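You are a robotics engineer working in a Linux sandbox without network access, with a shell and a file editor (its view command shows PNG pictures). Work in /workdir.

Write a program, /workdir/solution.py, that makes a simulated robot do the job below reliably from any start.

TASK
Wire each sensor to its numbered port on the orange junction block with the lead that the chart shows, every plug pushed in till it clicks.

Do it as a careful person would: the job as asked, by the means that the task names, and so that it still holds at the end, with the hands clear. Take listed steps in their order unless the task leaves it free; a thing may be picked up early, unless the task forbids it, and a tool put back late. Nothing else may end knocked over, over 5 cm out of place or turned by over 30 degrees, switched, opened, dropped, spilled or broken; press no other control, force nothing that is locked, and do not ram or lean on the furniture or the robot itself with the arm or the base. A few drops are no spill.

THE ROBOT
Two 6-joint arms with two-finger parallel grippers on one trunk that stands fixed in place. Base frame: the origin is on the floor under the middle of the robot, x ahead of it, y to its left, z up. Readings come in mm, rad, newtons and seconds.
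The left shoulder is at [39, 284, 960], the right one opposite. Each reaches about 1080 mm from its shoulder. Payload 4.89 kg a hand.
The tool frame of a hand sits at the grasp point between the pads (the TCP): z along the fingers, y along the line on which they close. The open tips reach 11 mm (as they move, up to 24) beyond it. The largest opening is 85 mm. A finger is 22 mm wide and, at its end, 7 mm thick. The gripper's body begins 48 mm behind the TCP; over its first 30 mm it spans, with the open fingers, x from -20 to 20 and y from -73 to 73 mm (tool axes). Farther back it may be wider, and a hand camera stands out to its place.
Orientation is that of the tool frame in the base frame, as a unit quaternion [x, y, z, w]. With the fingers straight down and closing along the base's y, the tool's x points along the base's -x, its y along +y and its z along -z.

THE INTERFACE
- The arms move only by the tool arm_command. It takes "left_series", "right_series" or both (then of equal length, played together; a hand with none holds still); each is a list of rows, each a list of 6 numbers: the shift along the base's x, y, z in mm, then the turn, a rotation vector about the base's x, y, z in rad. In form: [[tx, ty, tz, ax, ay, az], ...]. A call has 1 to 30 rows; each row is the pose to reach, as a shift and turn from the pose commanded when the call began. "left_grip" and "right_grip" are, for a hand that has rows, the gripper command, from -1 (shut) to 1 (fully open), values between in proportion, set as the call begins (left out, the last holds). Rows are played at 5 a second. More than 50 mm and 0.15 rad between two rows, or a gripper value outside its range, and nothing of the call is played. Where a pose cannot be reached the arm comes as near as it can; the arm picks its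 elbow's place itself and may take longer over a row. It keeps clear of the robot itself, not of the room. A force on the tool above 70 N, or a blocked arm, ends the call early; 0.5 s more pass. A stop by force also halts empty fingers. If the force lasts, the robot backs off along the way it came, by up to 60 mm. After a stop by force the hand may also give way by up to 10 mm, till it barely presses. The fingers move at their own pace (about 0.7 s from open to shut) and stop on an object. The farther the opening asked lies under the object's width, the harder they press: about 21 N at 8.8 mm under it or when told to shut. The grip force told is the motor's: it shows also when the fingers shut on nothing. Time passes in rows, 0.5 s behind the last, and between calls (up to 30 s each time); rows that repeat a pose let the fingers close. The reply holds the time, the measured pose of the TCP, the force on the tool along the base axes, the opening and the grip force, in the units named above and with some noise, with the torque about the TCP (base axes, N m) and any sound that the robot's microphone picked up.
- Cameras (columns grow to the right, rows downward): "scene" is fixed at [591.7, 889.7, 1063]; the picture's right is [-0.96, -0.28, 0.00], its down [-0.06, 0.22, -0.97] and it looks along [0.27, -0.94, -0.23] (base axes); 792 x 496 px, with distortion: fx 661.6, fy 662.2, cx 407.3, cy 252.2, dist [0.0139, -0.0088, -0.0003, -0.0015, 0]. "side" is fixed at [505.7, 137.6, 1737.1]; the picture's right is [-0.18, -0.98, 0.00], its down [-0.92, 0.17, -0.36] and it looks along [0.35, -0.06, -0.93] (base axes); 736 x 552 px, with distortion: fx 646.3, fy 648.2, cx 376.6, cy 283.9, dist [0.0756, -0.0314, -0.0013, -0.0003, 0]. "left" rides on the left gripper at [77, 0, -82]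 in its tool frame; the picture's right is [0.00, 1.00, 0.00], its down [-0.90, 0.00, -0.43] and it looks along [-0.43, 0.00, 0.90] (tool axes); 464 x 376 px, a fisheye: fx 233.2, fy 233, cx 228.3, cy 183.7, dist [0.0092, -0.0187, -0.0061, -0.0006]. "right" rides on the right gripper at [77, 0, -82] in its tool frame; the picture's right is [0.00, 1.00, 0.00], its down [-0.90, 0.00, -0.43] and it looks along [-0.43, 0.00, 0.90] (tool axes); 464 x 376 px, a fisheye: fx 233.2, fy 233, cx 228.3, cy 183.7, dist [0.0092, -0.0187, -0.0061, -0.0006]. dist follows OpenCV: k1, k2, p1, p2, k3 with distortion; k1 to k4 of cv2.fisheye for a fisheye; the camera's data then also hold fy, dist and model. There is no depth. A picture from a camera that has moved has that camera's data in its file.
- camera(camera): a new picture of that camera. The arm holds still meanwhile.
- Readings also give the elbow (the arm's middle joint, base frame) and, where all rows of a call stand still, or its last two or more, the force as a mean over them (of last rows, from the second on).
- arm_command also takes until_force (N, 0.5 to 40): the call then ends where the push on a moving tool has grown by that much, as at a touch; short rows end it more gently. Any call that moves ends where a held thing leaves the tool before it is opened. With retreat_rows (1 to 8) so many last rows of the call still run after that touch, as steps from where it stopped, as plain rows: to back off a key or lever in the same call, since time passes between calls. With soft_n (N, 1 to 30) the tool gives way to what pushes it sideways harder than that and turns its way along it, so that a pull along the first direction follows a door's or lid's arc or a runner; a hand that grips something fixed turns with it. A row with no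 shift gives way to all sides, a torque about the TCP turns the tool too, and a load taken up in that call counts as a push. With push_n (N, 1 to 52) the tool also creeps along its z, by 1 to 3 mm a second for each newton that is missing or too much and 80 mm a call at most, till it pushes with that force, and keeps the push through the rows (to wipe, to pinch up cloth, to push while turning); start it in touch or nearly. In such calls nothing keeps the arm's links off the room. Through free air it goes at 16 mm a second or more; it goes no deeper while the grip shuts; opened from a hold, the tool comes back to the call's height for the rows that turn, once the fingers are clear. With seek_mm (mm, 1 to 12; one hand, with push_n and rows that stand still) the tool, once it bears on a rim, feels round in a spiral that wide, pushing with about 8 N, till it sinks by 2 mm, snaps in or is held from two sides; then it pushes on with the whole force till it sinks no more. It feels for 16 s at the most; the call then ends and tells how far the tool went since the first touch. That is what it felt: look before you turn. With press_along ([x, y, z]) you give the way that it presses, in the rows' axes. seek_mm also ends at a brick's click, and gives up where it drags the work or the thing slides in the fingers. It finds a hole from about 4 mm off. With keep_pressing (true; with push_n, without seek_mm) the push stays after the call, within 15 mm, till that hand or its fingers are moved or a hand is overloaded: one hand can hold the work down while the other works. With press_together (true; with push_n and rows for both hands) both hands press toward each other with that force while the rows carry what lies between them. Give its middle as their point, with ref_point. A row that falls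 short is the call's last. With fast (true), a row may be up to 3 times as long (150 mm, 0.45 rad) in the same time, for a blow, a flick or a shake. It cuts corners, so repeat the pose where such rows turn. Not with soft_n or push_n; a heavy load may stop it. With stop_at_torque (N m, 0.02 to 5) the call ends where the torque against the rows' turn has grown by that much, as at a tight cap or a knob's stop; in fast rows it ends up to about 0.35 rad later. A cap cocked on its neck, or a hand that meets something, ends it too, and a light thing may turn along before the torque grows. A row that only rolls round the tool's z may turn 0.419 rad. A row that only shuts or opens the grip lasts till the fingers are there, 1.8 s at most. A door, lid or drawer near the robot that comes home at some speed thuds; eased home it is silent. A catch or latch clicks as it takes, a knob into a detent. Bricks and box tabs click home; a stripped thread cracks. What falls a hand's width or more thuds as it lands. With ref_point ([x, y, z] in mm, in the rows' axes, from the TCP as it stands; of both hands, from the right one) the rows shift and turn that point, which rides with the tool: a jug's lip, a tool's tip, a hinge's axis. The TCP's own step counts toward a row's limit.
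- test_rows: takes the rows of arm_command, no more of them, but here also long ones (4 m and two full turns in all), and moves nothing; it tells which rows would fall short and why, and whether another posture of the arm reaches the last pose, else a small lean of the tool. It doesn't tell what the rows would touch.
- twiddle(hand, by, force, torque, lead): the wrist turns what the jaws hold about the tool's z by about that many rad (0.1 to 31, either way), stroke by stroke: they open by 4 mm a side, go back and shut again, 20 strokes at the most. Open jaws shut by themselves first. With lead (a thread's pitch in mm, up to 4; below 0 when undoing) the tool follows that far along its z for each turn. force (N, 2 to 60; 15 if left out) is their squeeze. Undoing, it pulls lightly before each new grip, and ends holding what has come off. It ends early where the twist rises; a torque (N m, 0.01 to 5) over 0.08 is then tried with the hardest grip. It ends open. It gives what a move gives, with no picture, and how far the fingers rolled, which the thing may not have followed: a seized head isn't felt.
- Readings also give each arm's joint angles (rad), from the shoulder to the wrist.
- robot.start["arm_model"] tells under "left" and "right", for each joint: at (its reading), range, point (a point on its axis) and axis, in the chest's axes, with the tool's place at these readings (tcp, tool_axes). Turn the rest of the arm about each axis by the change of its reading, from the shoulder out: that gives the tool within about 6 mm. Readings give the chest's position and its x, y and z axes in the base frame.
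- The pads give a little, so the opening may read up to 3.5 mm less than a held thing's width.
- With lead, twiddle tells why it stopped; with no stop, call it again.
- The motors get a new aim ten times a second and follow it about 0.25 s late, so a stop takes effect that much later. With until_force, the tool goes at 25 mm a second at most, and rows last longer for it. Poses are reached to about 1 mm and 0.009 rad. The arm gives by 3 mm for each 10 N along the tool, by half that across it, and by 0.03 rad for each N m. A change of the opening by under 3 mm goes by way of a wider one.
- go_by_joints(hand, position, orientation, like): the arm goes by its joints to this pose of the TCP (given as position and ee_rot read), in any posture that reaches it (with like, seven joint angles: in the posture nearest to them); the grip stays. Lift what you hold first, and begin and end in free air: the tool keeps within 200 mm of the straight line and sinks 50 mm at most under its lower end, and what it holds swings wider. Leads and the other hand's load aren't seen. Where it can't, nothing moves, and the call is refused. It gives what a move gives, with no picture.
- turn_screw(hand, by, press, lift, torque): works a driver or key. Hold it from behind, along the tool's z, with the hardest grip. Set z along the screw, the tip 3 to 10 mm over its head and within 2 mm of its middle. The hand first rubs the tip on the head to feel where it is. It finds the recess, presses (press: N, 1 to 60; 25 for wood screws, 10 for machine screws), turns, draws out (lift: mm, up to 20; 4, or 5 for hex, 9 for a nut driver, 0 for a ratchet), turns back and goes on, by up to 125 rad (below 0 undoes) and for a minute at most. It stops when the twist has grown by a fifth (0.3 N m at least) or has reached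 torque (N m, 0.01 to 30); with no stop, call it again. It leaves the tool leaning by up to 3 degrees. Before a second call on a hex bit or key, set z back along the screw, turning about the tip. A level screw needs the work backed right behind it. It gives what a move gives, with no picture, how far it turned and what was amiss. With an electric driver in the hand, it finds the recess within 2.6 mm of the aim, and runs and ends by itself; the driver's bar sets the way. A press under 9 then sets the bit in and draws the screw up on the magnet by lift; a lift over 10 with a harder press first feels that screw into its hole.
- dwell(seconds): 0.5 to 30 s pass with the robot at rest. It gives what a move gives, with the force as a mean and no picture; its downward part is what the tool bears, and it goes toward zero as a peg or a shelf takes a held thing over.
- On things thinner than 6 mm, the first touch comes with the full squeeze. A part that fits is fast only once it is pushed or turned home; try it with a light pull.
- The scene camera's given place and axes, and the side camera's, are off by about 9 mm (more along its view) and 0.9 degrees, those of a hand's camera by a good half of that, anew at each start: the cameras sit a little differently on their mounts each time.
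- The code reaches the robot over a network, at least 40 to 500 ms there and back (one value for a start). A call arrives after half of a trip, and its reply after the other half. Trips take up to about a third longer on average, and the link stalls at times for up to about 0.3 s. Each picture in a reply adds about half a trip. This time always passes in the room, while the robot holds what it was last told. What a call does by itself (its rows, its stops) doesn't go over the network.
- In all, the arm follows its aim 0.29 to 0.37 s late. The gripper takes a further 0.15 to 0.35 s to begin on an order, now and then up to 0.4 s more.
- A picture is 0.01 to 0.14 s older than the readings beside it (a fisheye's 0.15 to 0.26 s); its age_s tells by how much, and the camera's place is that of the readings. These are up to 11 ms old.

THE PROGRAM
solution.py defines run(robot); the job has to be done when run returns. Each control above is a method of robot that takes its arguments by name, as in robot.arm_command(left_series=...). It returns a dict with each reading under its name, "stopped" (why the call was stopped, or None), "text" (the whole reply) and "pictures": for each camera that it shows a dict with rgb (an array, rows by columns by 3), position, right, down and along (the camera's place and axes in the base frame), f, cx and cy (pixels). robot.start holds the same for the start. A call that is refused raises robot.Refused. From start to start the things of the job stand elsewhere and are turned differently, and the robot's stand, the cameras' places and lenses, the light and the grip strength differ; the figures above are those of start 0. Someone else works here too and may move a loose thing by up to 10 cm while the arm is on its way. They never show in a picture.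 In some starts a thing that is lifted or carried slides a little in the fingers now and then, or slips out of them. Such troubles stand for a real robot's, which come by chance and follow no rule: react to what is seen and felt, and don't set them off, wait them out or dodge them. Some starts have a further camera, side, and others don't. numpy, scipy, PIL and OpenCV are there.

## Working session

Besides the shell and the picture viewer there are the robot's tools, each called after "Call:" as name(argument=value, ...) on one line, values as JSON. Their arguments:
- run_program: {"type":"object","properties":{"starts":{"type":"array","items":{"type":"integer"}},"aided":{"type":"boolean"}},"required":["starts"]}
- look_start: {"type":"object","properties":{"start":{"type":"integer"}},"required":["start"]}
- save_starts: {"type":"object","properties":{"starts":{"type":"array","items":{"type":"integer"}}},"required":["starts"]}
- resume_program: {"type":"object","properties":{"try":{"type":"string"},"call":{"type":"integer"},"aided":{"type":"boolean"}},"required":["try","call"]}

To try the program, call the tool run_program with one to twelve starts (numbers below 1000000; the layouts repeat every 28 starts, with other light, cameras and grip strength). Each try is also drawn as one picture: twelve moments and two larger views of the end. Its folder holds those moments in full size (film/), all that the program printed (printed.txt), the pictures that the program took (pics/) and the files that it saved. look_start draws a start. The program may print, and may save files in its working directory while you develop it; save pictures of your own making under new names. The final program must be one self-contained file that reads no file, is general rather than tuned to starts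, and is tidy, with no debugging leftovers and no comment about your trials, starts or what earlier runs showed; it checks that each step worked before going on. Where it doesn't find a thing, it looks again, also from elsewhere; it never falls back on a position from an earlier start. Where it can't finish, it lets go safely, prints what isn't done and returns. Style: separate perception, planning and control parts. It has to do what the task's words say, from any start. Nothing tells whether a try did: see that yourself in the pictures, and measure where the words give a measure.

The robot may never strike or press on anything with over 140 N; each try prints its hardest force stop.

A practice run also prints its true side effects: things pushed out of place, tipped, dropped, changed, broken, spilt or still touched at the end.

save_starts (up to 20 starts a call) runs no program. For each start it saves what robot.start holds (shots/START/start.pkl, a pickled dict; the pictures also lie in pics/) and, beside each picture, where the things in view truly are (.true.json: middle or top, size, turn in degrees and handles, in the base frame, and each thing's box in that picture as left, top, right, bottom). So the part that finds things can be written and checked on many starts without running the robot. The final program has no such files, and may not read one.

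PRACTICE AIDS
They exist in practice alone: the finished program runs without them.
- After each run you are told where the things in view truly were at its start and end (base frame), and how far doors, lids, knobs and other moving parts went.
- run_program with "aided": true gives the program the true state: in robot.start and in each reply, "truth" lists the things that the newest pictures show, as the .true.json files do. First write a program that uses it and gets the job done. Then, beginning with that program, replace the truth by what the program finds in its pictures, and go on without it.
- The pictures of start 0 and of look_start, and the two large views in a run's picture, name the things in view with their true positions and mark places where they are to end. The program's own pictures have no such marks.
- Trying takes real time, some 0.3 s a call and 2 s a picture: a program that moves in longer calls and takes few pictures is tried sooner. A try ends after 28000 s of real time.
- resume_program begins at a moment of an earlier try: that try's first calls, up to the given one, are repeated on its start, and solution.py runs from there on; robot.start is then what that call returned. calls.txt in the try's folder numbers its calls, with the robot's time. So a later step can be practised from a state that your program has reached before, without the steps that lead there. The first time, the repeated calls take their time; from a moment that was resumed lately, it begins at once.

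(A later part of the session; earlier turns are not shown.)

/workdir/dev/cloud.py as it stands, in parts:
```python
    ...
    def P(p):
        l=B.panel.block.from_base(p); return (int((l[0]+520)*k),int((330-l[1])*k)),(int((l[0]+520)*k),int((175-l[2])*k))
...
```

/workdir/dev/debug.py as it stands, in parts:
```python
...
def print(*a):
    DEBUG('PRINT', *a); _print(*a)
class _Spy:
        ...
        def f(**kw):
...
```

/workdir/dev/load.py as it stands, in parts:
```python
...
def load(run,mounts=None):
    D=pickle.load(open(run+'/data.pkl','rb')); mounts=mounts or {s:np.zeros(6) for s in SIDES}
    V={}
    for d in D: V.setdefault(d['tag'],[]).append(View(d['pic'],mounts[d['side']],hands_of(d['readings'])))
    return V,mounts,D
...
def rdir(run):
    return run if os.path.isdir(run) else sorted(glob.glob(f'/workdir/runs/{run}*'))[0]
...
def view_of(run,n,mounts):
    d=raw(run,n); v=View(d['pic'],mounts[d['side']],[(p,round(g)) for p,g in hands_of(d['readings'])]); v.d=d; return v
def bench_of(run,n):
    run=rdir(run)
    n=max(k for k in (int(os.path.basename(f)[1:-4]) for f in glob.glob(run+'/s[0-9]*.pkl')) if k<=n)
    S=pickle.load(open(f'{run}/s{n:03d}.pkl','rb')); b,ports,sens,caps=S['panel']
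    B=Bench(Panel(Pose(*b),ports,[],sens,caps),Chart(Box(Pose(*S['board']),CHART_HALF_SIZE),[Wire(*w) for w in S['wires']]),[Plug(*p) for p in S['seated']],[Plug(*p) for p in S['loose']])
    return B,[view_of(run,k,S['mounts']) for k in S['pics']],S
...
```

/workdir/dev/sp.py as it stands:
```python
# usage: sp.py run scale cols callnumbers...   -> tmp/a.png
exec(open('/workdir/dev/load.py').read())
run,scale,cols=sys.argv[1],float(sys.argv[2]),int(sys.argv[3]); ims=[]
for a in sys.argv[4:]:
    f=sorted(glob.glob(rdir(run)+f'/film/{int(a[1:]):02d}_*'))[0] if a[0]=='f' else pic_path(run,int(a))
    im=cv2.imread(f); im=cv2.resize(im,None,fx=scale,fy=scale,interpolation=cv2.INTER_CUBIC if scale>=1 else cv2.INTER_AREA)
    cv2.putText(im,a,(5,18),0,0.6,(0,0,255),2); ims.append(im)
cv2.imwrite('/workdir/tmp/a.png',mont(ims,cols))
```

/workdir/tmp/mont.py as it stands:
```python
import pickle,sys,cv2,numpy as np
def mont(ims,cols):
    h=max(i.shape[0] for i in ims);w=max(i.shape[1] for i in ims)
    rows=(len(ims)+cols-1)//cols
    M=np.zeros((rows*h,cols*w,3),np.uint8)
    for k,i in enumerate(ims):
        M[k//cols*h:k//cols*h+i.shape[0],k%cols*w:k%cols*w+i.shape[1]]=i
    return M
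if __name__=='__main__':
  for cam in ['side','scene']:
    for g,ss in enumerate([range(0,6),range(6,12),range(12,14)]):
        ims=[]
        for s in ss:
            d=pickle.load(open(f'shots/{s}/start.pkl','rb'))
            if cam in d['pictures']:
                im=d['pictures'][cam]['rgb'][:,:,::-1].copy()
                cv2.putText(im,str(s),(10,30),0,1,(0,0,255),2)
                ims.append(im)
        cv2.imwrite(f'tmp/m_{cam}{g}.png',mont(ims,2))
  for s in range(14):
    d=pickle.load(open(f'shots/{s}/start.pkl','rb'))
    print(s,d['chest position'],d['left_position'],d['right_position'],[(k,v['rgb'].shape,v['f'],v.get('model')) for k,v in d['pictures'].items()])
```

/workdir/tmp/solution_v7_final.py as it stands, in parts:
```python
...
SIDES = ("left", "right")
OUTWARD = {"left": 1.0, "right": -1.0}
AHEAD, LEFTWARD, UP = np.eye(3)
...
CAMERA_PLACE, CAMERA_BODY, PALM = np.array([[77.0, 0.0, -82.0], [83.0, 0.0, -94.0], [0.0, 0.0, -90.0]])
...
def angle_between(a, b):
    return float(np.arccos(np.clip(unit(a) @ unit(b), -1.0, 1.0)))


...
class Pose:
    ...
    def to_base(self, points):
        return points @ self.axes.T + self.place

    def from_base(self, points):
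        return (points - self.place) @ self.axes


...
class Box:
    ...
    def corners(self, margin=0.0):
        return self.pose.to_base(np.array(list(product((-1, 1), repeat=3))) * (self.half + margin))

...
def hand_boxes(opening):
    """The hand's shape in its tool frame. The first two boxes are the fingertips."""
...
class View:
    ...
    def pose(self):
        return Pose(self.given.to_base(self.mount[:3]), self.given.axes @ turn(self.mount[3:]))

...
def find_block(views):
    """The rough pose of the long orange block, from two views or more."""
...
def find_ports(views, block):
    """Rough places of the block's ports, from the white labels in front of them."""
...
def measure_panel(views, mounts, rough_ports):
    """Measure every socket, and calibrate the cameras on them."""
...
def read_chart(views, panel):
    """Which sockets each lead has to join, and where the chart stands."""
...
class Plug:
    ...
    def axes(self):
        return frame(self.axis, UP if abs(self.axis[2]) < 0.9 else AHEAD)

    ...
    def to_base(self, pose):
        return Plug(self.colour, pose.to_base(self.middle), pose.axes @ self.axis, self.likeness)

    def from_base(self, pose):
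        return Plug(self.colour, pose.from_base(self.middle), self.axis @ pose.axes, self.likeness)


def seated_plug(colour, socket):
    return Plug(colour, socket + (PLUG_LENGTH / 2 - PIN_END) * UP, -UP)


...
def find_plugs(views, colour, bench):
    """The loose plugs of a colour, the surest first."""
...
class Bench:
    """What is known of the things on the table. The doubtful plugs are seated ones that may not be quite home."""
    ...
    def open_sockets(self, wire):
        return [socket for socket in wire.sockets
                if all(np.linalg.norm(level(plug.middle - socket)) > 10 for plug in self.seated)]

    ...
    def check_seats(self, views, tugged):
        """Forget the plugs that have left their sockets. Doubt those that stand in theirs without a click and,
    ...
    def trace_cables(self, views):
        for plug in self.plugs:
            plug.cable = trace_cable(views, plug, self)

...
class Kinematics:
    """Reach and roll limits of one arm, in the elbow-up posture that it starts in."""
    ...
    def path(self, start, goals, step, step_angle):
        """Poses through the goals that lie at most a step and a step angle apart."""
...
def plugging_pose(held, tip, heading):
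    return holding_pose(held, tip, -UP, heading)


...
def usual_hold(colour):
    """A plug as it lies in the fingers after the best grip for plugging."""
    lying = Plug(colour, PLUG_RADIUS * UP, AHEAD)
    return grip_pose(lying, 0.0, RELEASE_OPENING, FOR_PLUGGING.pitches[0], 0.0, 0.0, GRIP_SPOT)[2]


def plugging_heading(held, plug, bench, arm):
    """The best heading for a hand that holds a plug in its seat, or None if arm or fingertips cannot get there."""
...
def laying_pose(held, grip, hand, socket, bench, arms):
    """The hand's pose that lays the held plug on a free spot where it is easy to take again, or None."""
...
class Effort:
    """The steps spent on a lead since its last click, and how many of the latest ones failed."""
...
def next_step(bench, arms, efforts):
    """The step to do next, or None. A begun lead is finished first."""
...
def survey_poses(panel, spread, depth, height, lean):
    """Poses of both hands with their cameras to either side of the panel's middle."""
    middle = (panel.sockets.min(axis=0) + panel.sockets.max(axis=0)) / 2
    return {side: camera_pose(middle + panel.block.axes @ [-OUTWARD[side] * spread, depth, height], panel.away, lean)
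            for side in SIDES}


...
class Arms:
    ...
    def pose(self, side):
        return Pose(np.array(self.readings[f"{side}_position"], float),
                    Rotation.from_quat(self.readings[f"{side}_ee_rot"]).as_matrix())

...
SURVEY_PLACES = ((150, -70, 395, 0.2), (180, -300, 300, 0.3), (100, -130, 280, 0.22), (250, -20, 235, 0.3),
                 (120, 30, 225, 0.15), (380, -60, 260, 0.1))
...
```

View /workdir/runs/026_start77/film.png

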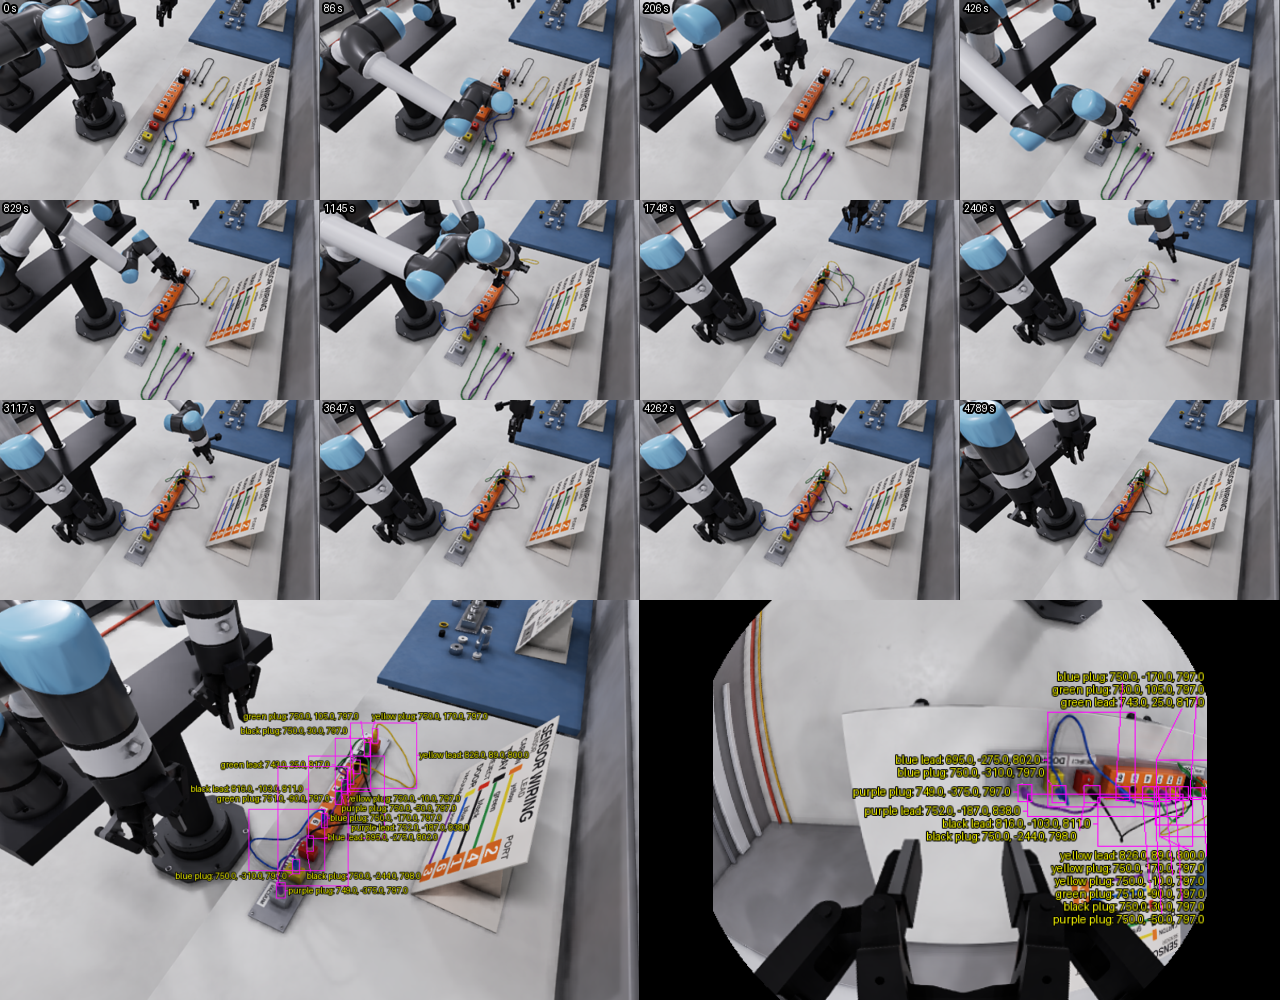

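```bash
cd /workdir; cat > dev/rebuild.py <<'E'
# usage: rebuild.py RUN : makes v*.pkl and s*.pkl for a run of the clean build, from its pictures
exec(open('/workdir/dev/load.py').read())
def DEBUG_THERE(*a): pass
run=rdir(sys.argv[1])
calls=[l.split() for l in open(run+'/calls.txt')]
cams=[int(c[0]) for c in calls if c[-1]=='camera']
ps=sorted((f for f in glob.glob(run+'/pics/*.png') if not os.path.basename(f).startswith('000')),key=lambda f:int(os.path.basename(f).split('_')[0]))
assert len(ps)==len(cams),(len(ps),len(cams))
J0=json.load(open(run+'/pics/000_left.json')); C0=np.column_stack([J0[k] for k in('right','down','along')]); CT=np.diag([-1.,1,-1]).T@C0
def hand(J):
    u,_,v=np.linalg.svd(np.column_stack([J[k] for k in('right','down','along')])@CT.T); A=u@v
    return np.array(J['position'])-A@CAMERA_PLACE,Rotation.from_matrix(A).as_quat()
info={n:('left' if 'left' in os.path.basename(f) else 'right',json.load(open(f[:-4]+'.json'))) for n,f in zip(cams,ps)}
pairs=[]
for n,(s,J) in info.items():
    o=SIDES[s=='left']; m=[k for k in (n-1,n+1) if k in info and info[k][0]==o]
    r={}
    for side,(p,q) in ((s,hand(J)),(o,hand(info[m[0]][1]) if m else ([600,OUTWARD[o]*480,1000],[0,1,0,0]))):
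        r.update({side+'_position':p,side+'_ee_rot':q,side+'_finger_gap':85 if m else 35})
    pickle.dump(dict(side=s,pic=J,truth=None,readings=r),open(f'{run}/v{n:03d}.pkl','wb'))
    if m and m[0]>n: pairs.append((n,m[0]))
mounts={s:np.zeros(6) for s in SIDES}
V=[view_of(run,n,mounts) for n in cams[:12]]
ports=find_ports(V[:4],find_block(V[:2])); P=measure_panel(V[:10],list(mounts.values()),ports); B=Bench(P,read_chart(V[10:],P))
SP=[survey_poses(P,*pl)['left'].place for pl in SURVEY_PLACES]; groups=[]
for a,b in pairs[6:]:
    if info[a][0]!='left': continue
    d=np.linalg.norm(np.array(SP)-hand(info[a][1])[0],axis=1)
    if d.min()<25:
        if d.argmin()==0: groups.append([])
        groups[-1]+=[a,b]
pl=lambda L:[(p.colour,p.middle,p.axis,p.likeness) for p in L]
def where(p):
    l=P.block.from_base(p.middle); return f"{p.colour[:3]}({l[0]:.0f},{l[1]:.0f},{l[2] + 33:.0f};{np.degrees(np.arctan2(p.axis[1], p.axis[0])):.0f}){p.likeness:.2f}"
for g in groups:
    V=[view_of(run,n,mounts) for n in g]; B.check_seats(V[:8],False); B.doubtful=[]
    B.loose=[p for w in B.chart.wires if B.open_sockets(w) for p in find_plugs(V,w.colour,B)[:len(B.open_sockets(w))]]
    print(g[-1],len(g),'seated',len(B.seated),*map(where,B.loose),flush=True)
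    pickle.dump(dict(mounts=mounts,pics=g,seated=pl(B.seated),loose=pl(B.loose),panel=((P.block.place,P.block.axes),P.ports,P.sensors,P.caps),board=(B.chart.board.pose.place,B.chart.board.pose.axes),wires=[(w.colour,w.sockets) for w in B.chart.wires],efforts={}),open(f'{run}/s{g[-1]:03d}.pkl','wb'))
E
python3 dev/rebuild.py 026_start77; cat dev/fake.py; cat dev/cloud.py
```

```text
calib 34 0.07 0.51
calib 34 0.07 0.53
calib 66 0.07 0.52
('grey', 'yellow', 'red', 'black', 'orange') ('purple', 'blue', 'black', 'green', 'yellow') [0.96 0.97 0.98 0.97 0.99] [0.69 0.44 0.64 0.43 0.67] [2 4 0 3 1]
30 8 seated 0 pur(240,207,0;81)0.71 pur(236,179,0;74)0.71 blu(1,83,0;106)0.77 blu(-11,127,0;106)0.76 bla(-210,59,0;-90)0.81 bla(-209,104,0;-91)0.78 gre(220,71,0;99)0.77 gre(225,114,0;94)0.77 yel(-84,161,0;-99)0.71 yel(-76,205,0;-99)0.70
84 8 seated 1 pur(236,179,0;74)0.71 pur(239,207,0;81)0.71 blu(7,126,0;93)0.76 bla(-210,59,0;-90)0.80 bla(-209,104,0;-91)0.78 gre(220,71,0;99)0.77 gre(225,114,0;94)0.71 yel(-84,161,0;-99)0.71 yel(-76,205,0;-99)0.70
137 8 seated 2 pur(236,179,0;74)0.68 pur(240,207,0;81)0.56 bla(-210,59,0;-91)0.79 bla(-210,104,0;-91)0.78 gre(220,71,0;99)0.69 gre(225,140,0;82)0.68 yel(-84,161,0;-99)0.72 yel(-76,205,0;-99)0.70
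177 8 seated 2 pur(236,179,0;74)0.71 pur(240,207,0;81)0.71 bla(-210,59,0;-90)0.80 bla(-209,104,0;-91)0.79 gre(220,71,0;99)0.78 gre(225,141,0;82)0.74 yel(-83,161,0;-99)0.71 yel(-76,205,0;-99)0.70
234 8 seated 3 pur(236,179,0;74)0.72 pur(240,207,0;81)0.71 bla(-152,58,0;98)0.74 gre(220,71,0;99)0.75 gre(224,141,0;82)0.73 yel(-84,161,0;-99)0.72 yel(-76,205,0;-99)0.71
284 8 seated 4 pur(236,179,0;74)0.71 pur(240,207,0;80)0.70 gre(220,71,0;99)0.76 gre(224,141,0;82)0.74 yel(-76,205,0;-100)0.69 yel(-84,161,0;-99)0.69
337 8 seated 5 pur(236,179,0;74)0.71 pur(240,207,0;80)0.70 gre(220,71,0;99)0.75 gre(225,141,0;82)0.74 yel(-41,209,0;-78)0.69
386 8 seated 6 pur(240,207,0;80)0.70 pur(236,179,0;74)0.69 gre(220,71,0;99)0.76 gre(225,141,0;82)0.75
446 8 seated 7 pur(-30,63,0;164)0.62 pur(-283,50,0;118)0.49 gre(79,105,0;-117)0.67
502 8 seated 7 pur(-276,51,0;121)0.57 pur(-23,55,0;163)0.53 gre(74,94,0;-119)0.70
541 8 seated 7 pur(-319,46,0;144)0.66 pur(-17,55,0;-162)0.53 gre(-88,167,0;-89)0.72
595 10 seated 8 pur(-229,114,4;108)0.55 pur(-9,51,0;-125)0.53
640 12 seated 8 pur(-268,153,7;47)0.54 pur(-12,51,0;-117)0.47
676 12 seated 8 pur(-13,54,0;-127)0.53 pur(-261,160,7;41)0.53
720 12 seated 8 pur(-13,55,0;-128)0.53 pur(-258,164,8;38)0.52
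761 10 seated 8 pur(-12,56,0;-127)0.54 pur(-259,164,8;37)0.49
800 10 seated 8 pur(-13,55,0;-129)0.52 pur(-282,138,7;55)0.52
838 10 seated 8 pur(-12,56,0;-127)0.54 pur(-298,133,8;63)0.53
879 10 seated 8 pur(-12,57,0;-127)0.53 pur(-278,140,7;54)0.51
918 10 seated 8 pur(-278,148,5;52)0.52 pur(-11,58,0;-128)0.52
959 10 seated 8 pur(-11,58,0;-127)0.54 pur(-277,141,7;53)0.51
1000 10 seated 8 pur(-11,58,0;-127)0.54 pur(-279,140,7;55)0.52
1039 10 seated 8 pur(-11,58,0;-127)0.53 pur(-281,137,7;54)0.52
1080 10 seated 8 pur(-10,59,0;-126)0.55 pur(-280,145,6;54)0.54
1117 10 seated 8 pur(-11,58,0;-126)0.53 pur(-278,141,7;53)0.52
1156 10 seated 8 pur(-11,58,0;-126)0.54 pur(-281,138,7;54)0.52
1194 8 seated 8 pur(-277,141,6;53)0.50 pur(-11,59,0;-125)0.48
1231 8 seated 8 pur(-279,146,5;54)0.53 pur(-10,60,0;-125)0.51
1266 8 seated 8 pur(-282,138,6;55)0.53 pur(-11,59,0;-125)0.48
1335 10 seated 8 pur(-57,187,0;-13)0.73 pur(-32,47,15;17)0.50
1379 8 seated 8 pur(-1,214,0;-33)0.67 pur(-6,165,0;-7)0.61
1436 8 seated 9 pur(-16,181,0;-68)0.68
# usage: fake.py RUN:n ...   smoke test: does the next step of a recorded survey with a mock robot
exec(open('/workdir/dev/load.py').read())
import builtins,traceback
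os.makedirs('/tmp/fk',exist_ok=True); os.chdir('/tmp/fk')
for f in glob.glob('/tmp/fk/*'): os.remove(f)
exec(open('/workdir/dev/debug.py').read())
class Fake:
    class Refused(Exception): pass
    def __init__(s,run,n):
        s.start=pickle.load(open('/workdir/shots/0/start.pkl','rb')); s.r={k:v for k,v in s.start.items() if k!='pictures'}; s.run=run; s.rows=0
        ks=[int(f[-7:-4]) for f in sorted(glob.glob(rdir(run)+'/v*.pkl'))]
        s.P={k:pickle.load(open(f'{rdir(run)}/v{k:03d}.pkl','rb')) for k in ks if n-16<=k<=n+int(os.environ.get('W',22))}; s.stop=int(os.environ.get('STOP',0)); s.n=0; s.gap=14.4
    def camera(s,camera):
        P=Pose(np.array(s.r[camera+'_position']),Rotation.from_quat(s.r[camera+'_ee_rot']).as_matrix()).to_base(CAMERA_PLACE)
        k=min((k for k in s.P if s.P[k]['side']==camera),key=lambda k:np.linalg.norm(s.P[k]['pic']['position']-P)+k*0.01)
        d=raw(s.run,k); return dict(pictures={camera:d['pic']},truth=d['truth'])
    def arm_command(s,**o):
        r=s.r=dict(s.r); r['stopped']=None; r['heard']=None; s.n+=1
        for side in SIDES:
            if side+'_series' in o:
                R=np.array(o[side+'_series']); assert 1<=len(R)<=30 and np.isfinite(R).all(); D=np.diff(np.vstack([np.zeros(6),R]),axis=0)
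                if np.linalg.norm(D[:,:3],axis=1).max()>50 or (Rotation.from_rotvec(R[:,3:])*Rotation.from_rotvec(R[:,3:]-D[:,3:]).inv()).magnitude().max()>.15: raise s.Refused('long row')
                r[side+'_position']=r[side+'_position']+R[-1,:3]; r[side+'_ee_rot']=(Rotation.from_rotvec(R[-1,3:])*Rotation.from_quat(r[side+'_ee_rot'])).as_quat(); n=len(R)
                if side+'_grip' in o: r[side+'_finger_gap']=max(s.gap,(o[side+'_grip']+1)*42.5); r[side+'_gripper_force']=20*(o[side+'_grip']<-.9)
        r['clock']+=n*.2+.8
        if 'push_n' in o: r['heard']='snap'
        if s.stop and o.get('until_force',9)<3 and s.n%s.stop==0: r['stopped']='touch'
        return r
for a in sys.argv[1:]:
    name,n=a.split(':'); B,V,S=bench_of(name,int(n)); R=Fake(name,int(n)); j=Job(R); DEBUG_START(j); j.bench=B; j.mounts=S['mounts']
    t=time.time(); j.survey(); s=next_step(B,j.arms.kinematics,j.efforts)
    if s: DEBUG_STEP(j,s); R.gap=14.4 if s.grip.from_tip<45 else 3.6; j.do(s)
    j.shed('right'); j.stand_back()
    DEBUG('done',a,time.time()-t)
os.system("grep -E 'STEP|PRINT|done|TUG|close' log.txt | cut -c1-140")
# usage: cloud.py run:n ...  -> tmp/a.png: top and front views of the traced cables
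exec(open('/workdir/dev/load.py').read())
COL=dict(black=(0,0,0),yellow=(0,190,220),green=(0,150,0),blue=(255,60,0),purple=(180,0,160))
def draw(B,title='',k=float(os.environ.get('K',0.45)),marks=()):
    top=np.full((int(530*k),int(1100*k),3),255,np.uint8); fr=np.full((int(220*k),int(1100*k),3),235,np.uint8)
    def P(p):
        l=B.panel.block.from_base(p); return (int((l[0]+520)*k),int((330-l[1])*k)),(int((l[0]+520)*k),int((175-l[2])*k))
    for s in B.panel.sockets:
        a,b=P(s); cv2.circle(top,a,4,(0,120,255),1); cv2.circle(fr,b,3,(0,120,255),1)
    for q in B.plugs:
        for p in q.cable:
            a,b=P(p); cv2.circle(top,a,1,COL[q.colour],-1); cv2.circle(fr,b,1,COL[q.colour],-1)
    for p in marks:
        a,b=P(p); cv2.circle(top,a,2,(0,0,255),1); cv2.circle(fr,b,2,(0,0,255),1)
    for p in B.loose+B.seated:
        (a,b),(c,d)=P(p.tip),P(p.point(55.0)); cv2.line(top,a,c,COL[p.colour],4); cv2.line(fr,b,d,COL[p.colour],4); cv2.circle(top,a,3,(128,128,128),-1)
    im=np.vstack([top,fr]); cv2.putText(im,title,(5,18),0,0.6,(0,0,255),2); return im
if __name__=='__main__':
    ims=[]
    for a in sys.argv[1:]:
        run,n=a.split(':'); B,V,S=bench_of(run,int(n)); t=time.time()
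        B.trace_cables(V); ims.append(draw(B,a))
    cv2.imwrite('/workdir/tmp/a.png',mont(ims,min(3,len(ims))))
```

```bash
cd /workdir; K=0.42 python3 dev/cloud.py 026_start77:386 026_start77:446 026_start77:541 026_start77:595 026_start77:720 026_start77:879; cp tmp/a.png tmp/b.png; python3 - <<'E'
exec(open('/workdir/dev/load.py').read())
print([int(os.path.basename(f)[1:-4]) for f in sorted(glob.glob(rdir('026_start77')+'/v[3-8]*.pkl'))])
E
python3 dev/sp.py 026_start77 1.0 3 386 446 875 879 883 885 2>&1 | tail -1
```

```text
[305, 306, 327, 328, 330, 331, 333, 334, 336, 337, 341, 343, 357, 358, 376, 377, 379, 380, 382, 383, 385, 386, 390, 392, 411, 412, 436, 437, 439, 440, 442, 443, 445, 446, 450, 452, 492, 493, 495, 496, 498, 499, 501, 502, 531, 532, 534, 535, 537, 538, 540, 541, 545, 547, 562, 563, 582, 583, 585, 586, 588, 589, 591, 592, 594, 595, 624, 625, 627, 628, 630, 631, 633, 634, 636, 637, 639, 640, 660, 661, 663, 664, 666, 667, 669, 670, 672, 673, 675, 676, 681, 683, 704, 705, 707, 708, 710, 711, 713, 714, 716, 717, 719, 720, 725, 727, 748, 749, 751, 752, 754, 755, 757, 758, 760, 761, 766, 768, 787, 788, 790, 791, 793, 794, 796, 797, 799, 800, 805, 807, 825, 826, 828, 829, 831, 832, 834, 835, 837, 838, 843, 845, 866, 867, 869, 870, 872, 873, 875, 876, 878, 879, 884, 886]
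ValueError: 883 is not in list
```

View /workdir/tmp/b.png

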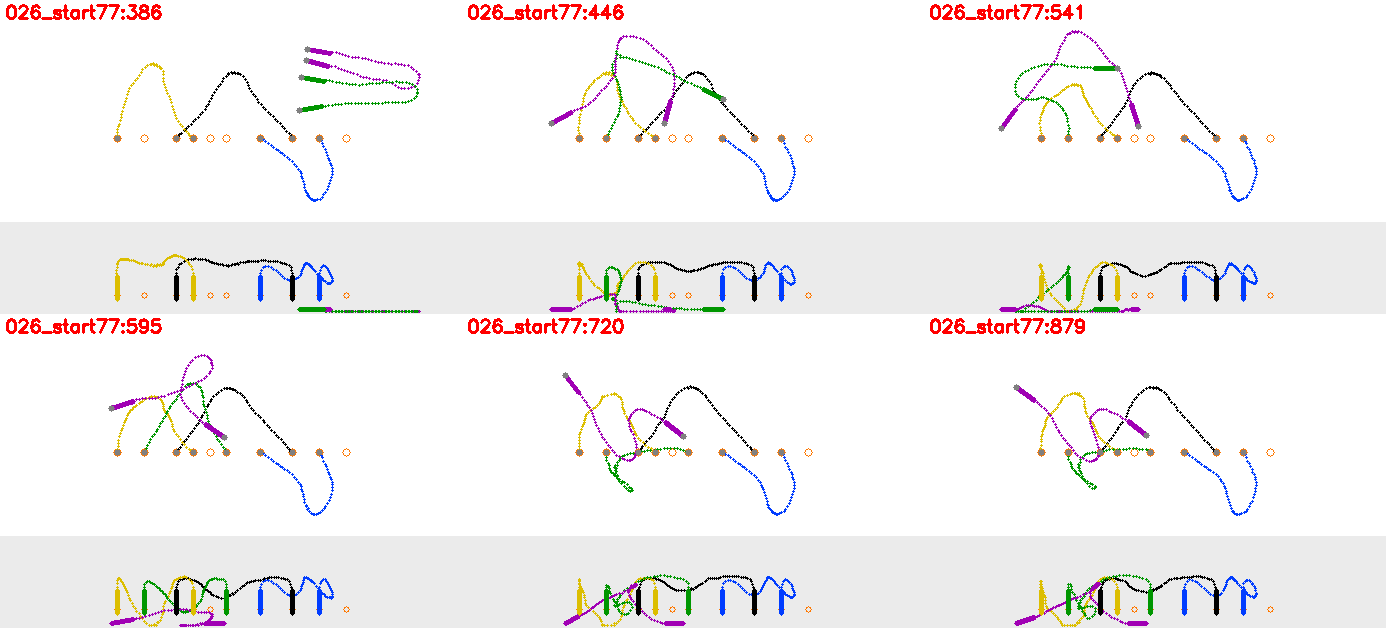

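```bash
cd /workdir; cat > tmp/q.py <<'E'
exec(open('/workdir/dev/load.py').read())
start=pickle.load(open('/workdir/shots/0/start.pkl','rb')); arms={s:Kinematics(s,start) for s in SIDES}
def where(B,p):
    l=B.panel.block.from_base(p.middle); return f"{p.colour[:3]}({l[0]:.0f},{l[1]:.0f},{l[2] + 33:.0f};{np.degrees(np.arctan2(p.axis[1], p.axis[0])):.0f},{np.degrees(np.arcsin(p.axis[2])):.0f})"
def _grip(g): return f"{g.side} cost {g.cost:.1f} at {g.from_tip:.0f} open {g.opening:.0f} pitch {np.degrees(angle_between(g.held.axis, UP)):.0f} yaw {np.degrees(angle_between(g.held.to_base(g.way[-1]).axis, g.plug.axis)):.0f} roll {np.degrees(g.way[-1].axes[2, 1]):.0f}" + ' NUDGE' * (len(g.way) == 3)
for a in sys.argv[1:]:
    run,n,*f=a.split(':'); B,V,S=bench_of(run,int(n)); B.trace_cables(V)
    E=defaultdict(lambda:Effort(3,int(f[0]) if f else 0))
    s=next_step(B,arms,E); g=s.grip
    print(a,s.action,where(B,s.plug),B.panel.block.from_base(s.socket)[0].round(),_grip(g))
    seat=seated_plug(s.plug.colour,s.socket)
    ft=plugging_pose(g.held,seat.tip,B.panel.away).to_base(hand_boxes(14.0)[0].corners())
    print('   tip over housing',(ft[:,2].min()-s.socket[2]).round(1),'heading',plugging_heading(g.held,seat,B,arms[g.side]),plugging_heading(usual_hold('x'),seat,B,arms[g.side]),g.held.middle,usual_hold('x').middle)
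    L=laying_pose(g.held,g,g.way[-1],s.socket,B,arms); print('   lay',L and where(B,g.held.to_base(L)))
E
python3 tmp/q.py 026_start77:676 026_start77:720 026_start77:761:2 026_start77:800 026_start77:838 026_start77:879:2 026_start77:918;  python3 dev/sp.py 026_start77 1.0 3 386 875 878 879 884 886
```

```text
026_start77:676 plug in pur(-261,160,7;41,-20) 305.0 left cost 0.0 at 33 open 26 pitch 45 yaw 0 roll 0
   tip over housing 7.4 heading None [ 0.87 -0.5   0.  ] [-1.41  0.   21.74] [-2.62  0.   22.94]
   lay pur(-320,130,0;50,0)
026_start77:720 plug in pur(-258,164,8;38,-19) 305.0 left cost 0.0 at 33 open 26 pitch 45 yaw 0 roll -0
   tip over housing 7.4 heading None [ 0.87 -0.5   0.  ] [-1.41 -0.   21.74] [-2.62  0.   22.94]
   lay pur(-320,130,0;50,0)
026_start77:761:2 lay down pur(-259,164,8;37,-16) 305.0 left cost 0.2 at 33 open 26 pitch 89 yaw 0 roll 4
   tip over housing 10.0 heading None [ 0.87 -0.5   0.  ] [ 3.66  0.   15.8 ] [-2.62  0.   22.94]
   lay pur(-320,130,0;50,0)
026_start77:800 plug in pur(-282,138,7;55,-18) 305.0 left cost 0.0 at 33 open 26 pitch 45 yaw 0 roll 0
   tip over housing 7.4 heading None [ 0.87 -0.5   0.  ] [-1.41  0.   21.74] [-2.62  0.   22.94]
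   lay pur(-340,115,0;70,0)
026_start77:838 plug in pur(-298,133,8;63,-15) 305.0 left cost 0.0 at 33 open 26 pitch 45 yaw 0 roll 0
   tip over housing 7.4 heading None [ 0.87 -0.5   0.  ] [-1.41  0.   21.74] [-2.62  0.   22.94]
   lay pur(-320,85,0;70,0)
026_start77:879:2 lay down pur(-278,140,7;54,-16) 305.0 left cost 0.0 at 33 open 26 pitch 89 yaw 0 roll -0
   tip over housing 10.0 heading None [ 0.87 -0.5   0.  ] [ 3.66  0.   15.8 ] [-2.62  0.   22.94]
   lay pur(-340,130,0;50,0)
026_start77:918 plug in pur(-278,148,5;52,-11) 305.0 left cost 0.0 at 33 open 26 pitch 45 yaw 0 roll -0
   tip over housing 7.4 heading None [ 0.87 -0.5   0.  ] [-1.41 -0.   21.74] [-2.62  0.   22.94]
   lay pur(-300,100,0;70,0)
```

View /workdir/tmp/a.png

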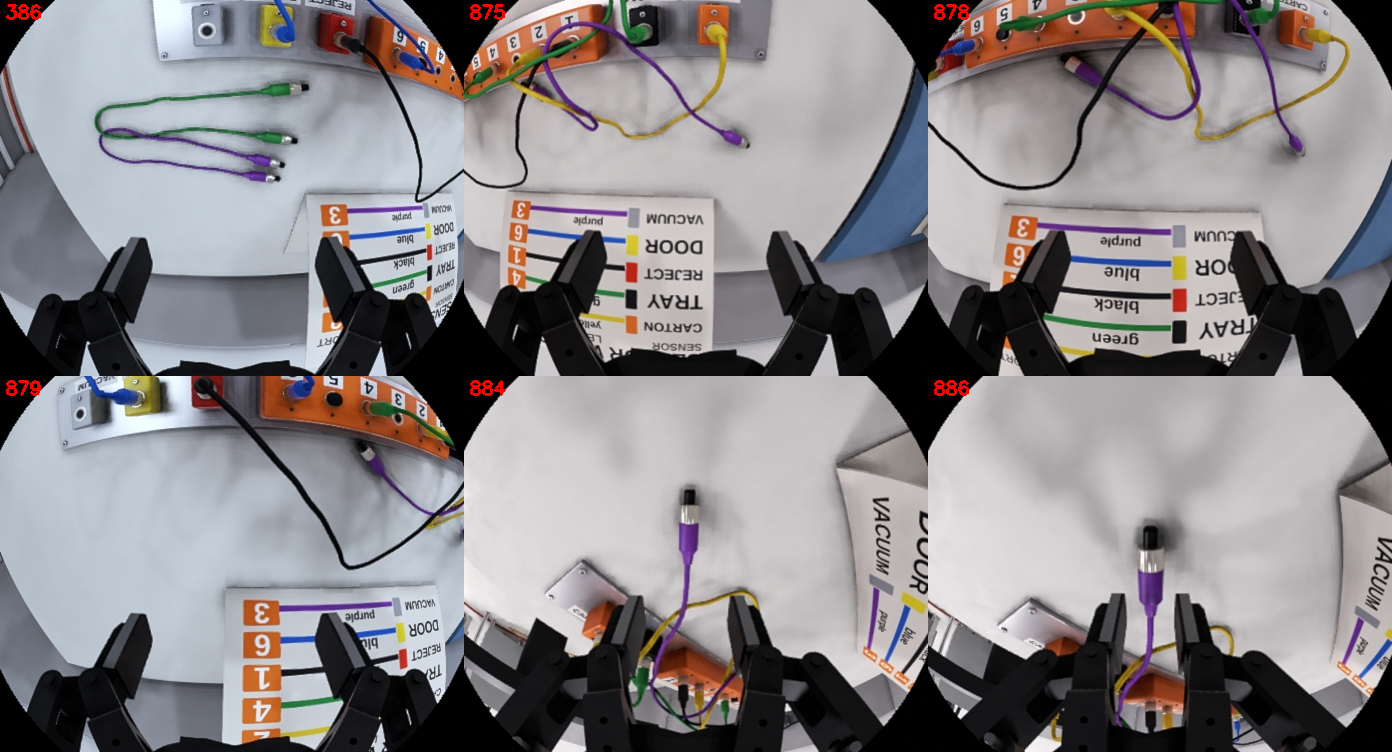

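```bash
cd /workdir; nproc; for r in 025_start15 025_start17 025_start18 025_start21 026_start26 026_start27 026_start43 026_start53; do (OMP_NUM_THREADS=1 python3 dev/rebuild.py $r > tmp/rb_$r.txt 2>&1 &) ; done; sleep 5; while pgrep -f rebuild.py >/dev/null; do sleep 3; done; python3 - <<'E'
import glob,re
for f in sorted(glob.glob('/workdir/tmp/rb_*.txt')):
    print('==',f[16:-4]); prev=[]
    for l in open(f):
        if 'seated' not in l: continue
        w=l.split(); cur=[(x[:3],*map(int,re.findall(r'-?\d+',x)[:4]),x) for x in w[4:]]
        same=lambda a,b:a[0]==b[0] and abs(a[1]-b[1])+abs(a[2]-b[2])<8
        print(w[0],w[1],'s'+w[3],'-',*[p[-1] for p in prev if not any(same(p,c) for c in cur)],'+',*([c[-1] for c in cur if not any(same(p,c) for p in prev)] if prev else []))
        prev=cur
E
```

```text
2
== 025_start15
30 8 s0 - +
83 8 s1 - blu(17,92,0;86)0.70 +
135 8 s2 - blu(21,137,0;87)0.70 +
175 8 s2 - +
244 8 s3 - bla(-176,99,0;-103)0.71 bla(-160,69,0;-90)0.70 yel(-160,165,0;-74)0.68 yel(-162,208,0;-74)0.64 + bla(-184,74,0;97)0.60 yel(-143,230,0;-59)0.62 yel(-63,69,0;-105)0.61
290 8 s3 - +
327 8 s3 - bla(-184,74,0;97)0.61 yel(-142,230,0;-59)0.62 yel(-63,69,0;-105)0.59 + bla(14,111,0;86)0.59 yel(45,97,0;-80)0.55 yel(-114,280,0;-28)0.54
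384 8 s4 - bla(14,111,0;86)0.59 gre(215,116,0;111)0.64 + gre(208,147,0;95)0.66
441 8 s4 - +
487 8 s4 - +
523 8 s4 - yel(48,98,0;-95)0.65 yel(-112,284,0;-21)0.52 + yel(-331,164,0;-93)0.70 yel(-358,115,0;-104)0.68
576 8 s5 - yel(-331,164,0;-93)0.70 yel(-358,115,0;-104)0.68 + yel(-305,99,0;104)0.66
627 8 s6 - yel(-305,99,0;104)0.66 +
686 8 s7 - pur(222,172,0;91)0.66 pur(229,225,0;81)0.64 gre(228,73,0;109)0.66 gre(208,147,0;95)0.66 + pur(233,254,0;72)0.67 pur(222,201,0;104)0.65 gre(146,69,0;-96)0.65
742 8 s8 - gre(146,69,0;-96)0.65 +
795 8 s9 - pur(233,254,0;72)0.65 pur(222,201,0;103)0.64 + pur(212,244,0;47)0.63
851 8 s10 - pur(212,244,0;47)0.63 +
== 025_start17
30 8 s0 - +
86 8 s1 - blu(-26,115,0;54)0.73 blu(-53,78,0;55)0.72 gre(207,135,0;100)0.74 + blu(-23,143,3;100)0.74 gre(205,152,0;91)0.53
111 8 s1 - +
136 8 s1 - +
172 8 s1 - blu(-23,142,3;100)0.75 gre(205,152,0;91)0.53 + blu(90,95,0;73)0.75 gre(210,163,0;105)0.69
225 8 s2 - blu(90,95,0;73)0.75 +
266 8 s2 - +
322 8 s3 - bla(-231,72,0;-102)0.79 bla(-221,116,0;-102)0.76 + bla(-143,85,0;88)0.76
375 8 s4 - bla(-143,85,0;88)0.76 +
429 8 s5 - yel(-9,167,0;-86)0.70 yel(-11,210,0;-87)0.68 + yel(-2,212,0;-76)0.68
483 8 s6 - yel(-2,212,0;-76)0.68 +
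537 8 s7 - gre(215,90,0;101)0.75 gre(209,163,0;104)0.71 + gre(197,153,0;-108)0.72
636 8 s8 - pur(129,152,0;104)0.72 gre(197,153,0;-108)0.72 + pur(132,143,0;107)0.74
682 8 s8 - +
735 8 s9 - pur(132,143,0;107)0.73 pur(120,196,0;103)0.71 + pur(91,195,0;79)0.71
789 8 s10 - pur(91,195,0;79)0.71 +
== 025_start18
30 8 s0 - +
83 8 s1 - blu(-62,75,0;80)0.67 +
135 8 s2 - blu(-56,120,0;84)0.64 +
175 8 s2 - +
209 8 s2 - bla(-48,162,0;-91)0.59 + bla(-76,125,0;-98)0.61
260 8 s3 - bla(-76,125,0;-98)0.61 bla(-47,207,0;-91)0.52 + bla(-35,218,0;-65)0.52
316 8 s4 - bla(-35,218,0;-65)0.52 +
368 8 s5 - yel(-154,176,0;-112)0.61 yel(-137,217,0;-113)0.58 + yel(-75,225,0;-73)0.56
422 8 s6 - yel(-75,225,0;-73)0.56 +
480 8 s7 - pur(205,187,0;61)0.59 pur(267,229,0;54)0.58 gre(225,91,0;94)0.65 gre(213,121,0;93)0.62 + pur(222,216,0;79)0.60 pur(233,255,0;65)0.57 gre(119,56,0;-105)0.53
513 10 s7 - gre(119,56,0;-105)0.53 + gre(53,52,0;-118)0.48
557 8 s7 - gre(53,52,0;-118)0.48 + gre(-20,137,0;-93)0.59
613 8 s8 - gre(-20,137,0;-93)0.59 +
667 8 s9 - pur(222,216,0;80)0.61 pur(233,255,0;65)0.56 + pur(187,228,0;50)0.56
722 8 s10 - pur(187,228,0;50)0.56 +
== 025_start21
30 8 s0 - +
83 8 s1 - blu(1,83,0;106)0.77 blu(-11,126,0;105)0.73 + blu(21,119,0;93)0.75
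136 8 s2 - blu(21,119,0;93)0.75 +
176 8 s2 - +
233 8 s3 - bla(-209,59,0;-91)0.81 bla(-209,104,0;-91)0.80 + bla(-152,58,0;99)0.76
283 8 s4 - bla(-152,58,0;99)0.76 +
335 8 s5 - yel(-83,161,0;-99)0.69 yel(-76,205,0;-99)0.68 + yel(-37,208,0;-78)0.71
384 8 s6 - yel(-37,208,0;-78)0.71 +
444 8 s7 - pur(240,207,0;81)0.68 pur(236,178,0;74)0.68 gre(220,71,0;99)0.74 gre(225,113,0;96)0.73 + pur(30,90,0;-94)0.72 pur(-304,134,0;87)0.67 gre(112,67,0;-116)0.70
491 8 s7 - pur(30,90,0;-94)0.72 pur(-304,134,0;87)0.67 gre(112,67,0;-116)0.70 + pur(-297,173,0;75)0.68 pur(6,66,0;-119)0.66 gre(-56,91,0;-121)0.57
547 8 s8 - pur(-297,173,0;75)0.68 pur(6,66,0;-119)0.66 gre(-56,91,0;-121)0.57 + pur(-290,193,0;70)0.62 pur(37,61,0;-128)0.60
586 12 s8 - pur(-290,193,0;70)0.62 pur(37,61,0;-128)0.60 + pur(-57,69,15;-95)0.54 pur(-262,147,12;22)0.41
626 8 s8 - pur(-57,69,15;-95)0.54 pur(-262,147,12;22)0.41 + pur(-48,83,15;-82)0.59 pur(-248,164,7;32)0.51
716 8 s9 - pur(-48,83,15;-82)0.59 pur(-248,164,7;32)0.51 + pur(-41,80,5;107)0.61
763 8 s9 - +
810 8 s9 - +
845 8 s9 - pur(-45,80,3;110)0.60 + pur(144,119,0;90)0.74
899 8 s10 - pur(144,119,0;90)0.74 +
== 026_start26
30 8 s0 - +
83 8 s1 - blu(-8,141,0;98)0.77 blu(-14,186,0;98)0.74 + blu(25,183,0;89)0.75
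136 8 s2 - blu(25,183,0;89)0.75 +
192 8 s3 - bla(-182,74,0;-114)0.79 bla(-171,110,0;-116)0.76 yel(-125,161,0;-93)0.67 yel(-127,194,0;-81)0.65 + bla(-184,86,0;100)0.78 yel(-74,213,0;-89)0.69 yel(-55,87,0;-102)0.66
243 8 s4 - bla(-184,86,0;100)0.78 yel(-55,87,0;-102)0.66 + yel(-53,124,0;-90)0.72
297 8 s5 - yel(-53,124,0;-90)0.72 yel(-73,214,0;-85)0.67 + yel(-26,229,0;-72)0.62
348 8 s6 - yel(-26,229,0;-72)0.62 +
413 8 s6 - pur(132,168,0;97)0.65 gre(284,93,0;115)0.72 gre(265,134,0;115)0.56 + pur(168,154,0;97)0.64 gre(317,145,0;69)0.61 gre(272,42,0;-91)0.60
445 8 s6 - gre(272,42,0;-91)0.60 + gre(281,44,0;-96)0.64
476 8 s6 - gre(281,44,0;-96)0.64 gre(317,145,0;69)0.60 + gre(294,119,0;98)0.70 gre(292,52,0;-96)0.68
531 8 s7 - pur(126,213,0;98)0.68 pur(166,155,0;96)0.67 gre(294,119,0;98)0.70 gre(292,52,0;-96)0.68 + pur(137,236,0;78)0.69 gre(312,55,0;180)0.64 gre(327,152,0;4)0.54
583 8 s8 - pur(137,236,0;78)0.69 gre(312,55,0;180)0.64 gre(327,152,0;4)0.54 + gre(254,56,7;-131)0.62 gre(320,136,0;66)0.54
624 8 s8 - gre(254,56,7;-131)0.62 gre(320,136,0;66)0.54 + gre(-0,171,0;-87)0.67 gre(-76,213,0;51)0.50
680 8 s9 - gre(-0,171,0;-87)0.67 gre(-76,213,0;51)0.50 + gre(8,155,0;-62)0.67
733 8 s10 - gre(8,155,0;-62)0.67 +
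== 026_start27
30 8 s0 - +
82 8 s1 - blu(45,117,0;99)0.79 blu(52,72,0;99)0.78 + blu(24,121,0;95)0.79
133 8 s2 - blu(24,121,0;95)0.79 gre(223,121,0;103)0.73 + gre(161,97,0;123)0.78
174 8 s2 - pur(139,161,0;108)0.72 gre(161,97,0;123)0.78 + pur(137,167,0;108)0.72 gre(162,160,0;107)0.74
232 8 s3 - bla(-178,63,0;-93)0.75 bla(-175,108,0;-93)0.70 + bla(-132,69,0;92)0.75
281 8 s4 - bla(-132,69,0;92)0.75 +
336 8 s5 - yel(-23,175,0;-57)0.63 +
369 8 s5 - +
423 8 s6 - yel(-48,207,0;-58)0.61 +
457 8 s6 - pur(137,167,0;108)0.69 gre(161,159,0;107)0.73 + pur(145,151,0;114)0.74 gre(170,143,0;114)0.72
489 8 s6 - pur(145,151,0;114)0.74 gre(170,143,0;114)0.72 + pur(153,138,0;118)0.70 gre(175,132,0;117)0.72
523 8 s6 - gre(175,132,0;117)0.72 + gre(183,99,0;116)0.74
581 8 s7 - gre(224,68,0;117)0.77 gre(183,99,0;116)0.74 + gre(143,94,0;-98)0.68
637 8 s8 - gre(143,94,0;-98)0.68 +
689 8 s9 - pur(125,204,0;109)0.77 pur(154,137,0;116)0.74 + pur(112,211,0;76)0.74
740 8 s10 - pur(112,211,0;76)0.74 +
== 026_start43
30 8 s0 - +
90 12 s0 - blu(21,137,0;86)0.71 blu(17,92,0;86)0.71 + blu(-19,117,0;67)0.74 blu(377,42,0;-89)0.68
143 8 s1 - blu(-19,117,0;67)0.74 blu(377,42,0;-89)0.68 + blu(87,94,0;80)0.72
194 8 s2 - blu(87,94,0;80)0.72 +
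244 8 s3 - bla(-176,99,0;-103)0.70 yel(-160,165,0;-74)0.69 yel(-163,208,0;-73)0.66 + yel(-53,80,0;-94)0.66 yel(-142,229,0;-55)0.64
297 8 s4 - bla(-155,68,0;104)0.68 yel(-53,80,0;-94)0.66 yel(-142,229,0;-55)0.64 + yel(-34,106,0;-74)0.70 yel(-134,235,0;-33)0.58
352 8 s5 - yel(-34,106,0;-74)0.70 yel(-134,235,0;-33)0.58 + yel(-22,275,0;-56)0.61
407 8 s6 - yel(-22,275,0;-56)0.61 +
465 8 s7 - pur(222,173,0;91)0.63 pur(229,225,0;81)0.63 gre(231,73,0;109)0.66 gre(215,115,0;111)0.63 + pur(228,202,0;105)0.60 pur(233,253,0;74)0.57 gre(154,66,0;-96)0.62
502 8 s7 - gre(154,66,0;-96)0.62 + gre(-69,129,0;-94)0.66
557 8 s8 - gre(-69,129,0;-94)0.66 +
608 8 s9 - pur(228,202,0;105)0.62 pur(233,253,0;75)0.57 + pur(216,237,0;41)0.58
663 8 s10 - pur(216,237,0;41)0.58 +
== 026_start53
30 8 s0 - +
82 8 s1 - blu(55,84,0;110)0.74 blu(38,127,0;111)0.72 + blu(35,133,0;114)0.74
133 8 s2 - pur(174,217,0;54)0.65 blu(35,133,0;114)0.74 gre(252,109,0;87)0.63 + pur(139,158,0;73)0.69 gre(250,95,0;93)0.66
173 8 s2 - pur(139,158,0;73)0.69 + pur(131,115,0;88)0.69
226 8 s3 - pur(131,115,0;88)0.69 pur(201,254,0;56)0.62 + pur(188,279,0;52)0.61
263 8 s3 - pur(188,279,0;52)0.61 + pur(40,119,0;97)0.69
318 8 s4 - pur(40,119,0;97)0.69 +
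349 8 s4 - bla(-190,107,0;-113)0.57 bla(-186,122,0;-115)0.56 + bla(-252,80,0;-83)0.63 bla(-261,93,0;-84)0.55
381 8 s4 - bla(-252,80,0;-83)0.63 bla(-261,93,0;-84)0.55 + bla(-296,78,0;-86)0.72 bla(-320,112,0;-92)0.67
439 8 s5 - bla(-296,78,0;-86)0.72 bla(-320,112,0;-92)0.67 + bla(-138,115,0;84)0.68
491 8 s6 - bla(-138,115,0;84)0.68 +
544 8 s7 - yel(-47,193,0;-87)0.64 yel(-35,238,0;-89)0.62 + yel(-31,242,0;-68)0.60
598 8 s8 - yel(-31,242,0;-68)0.60 +
630 8 s8 - gre(247,88,0;82)0.49 + gre(278,119,0;89)0.64
688 8 s9 - gre(247,74,0;84)0.67 gre(278,119,0;89)0.64 + gre(152,80,0;-94)0.61
727 8 s9 - gre(152,80,0;-94)0.61 + gre(-60,128,0;-95)0.64
780 8 s10 - gre(-60,128,0;-95)0.64 +
```

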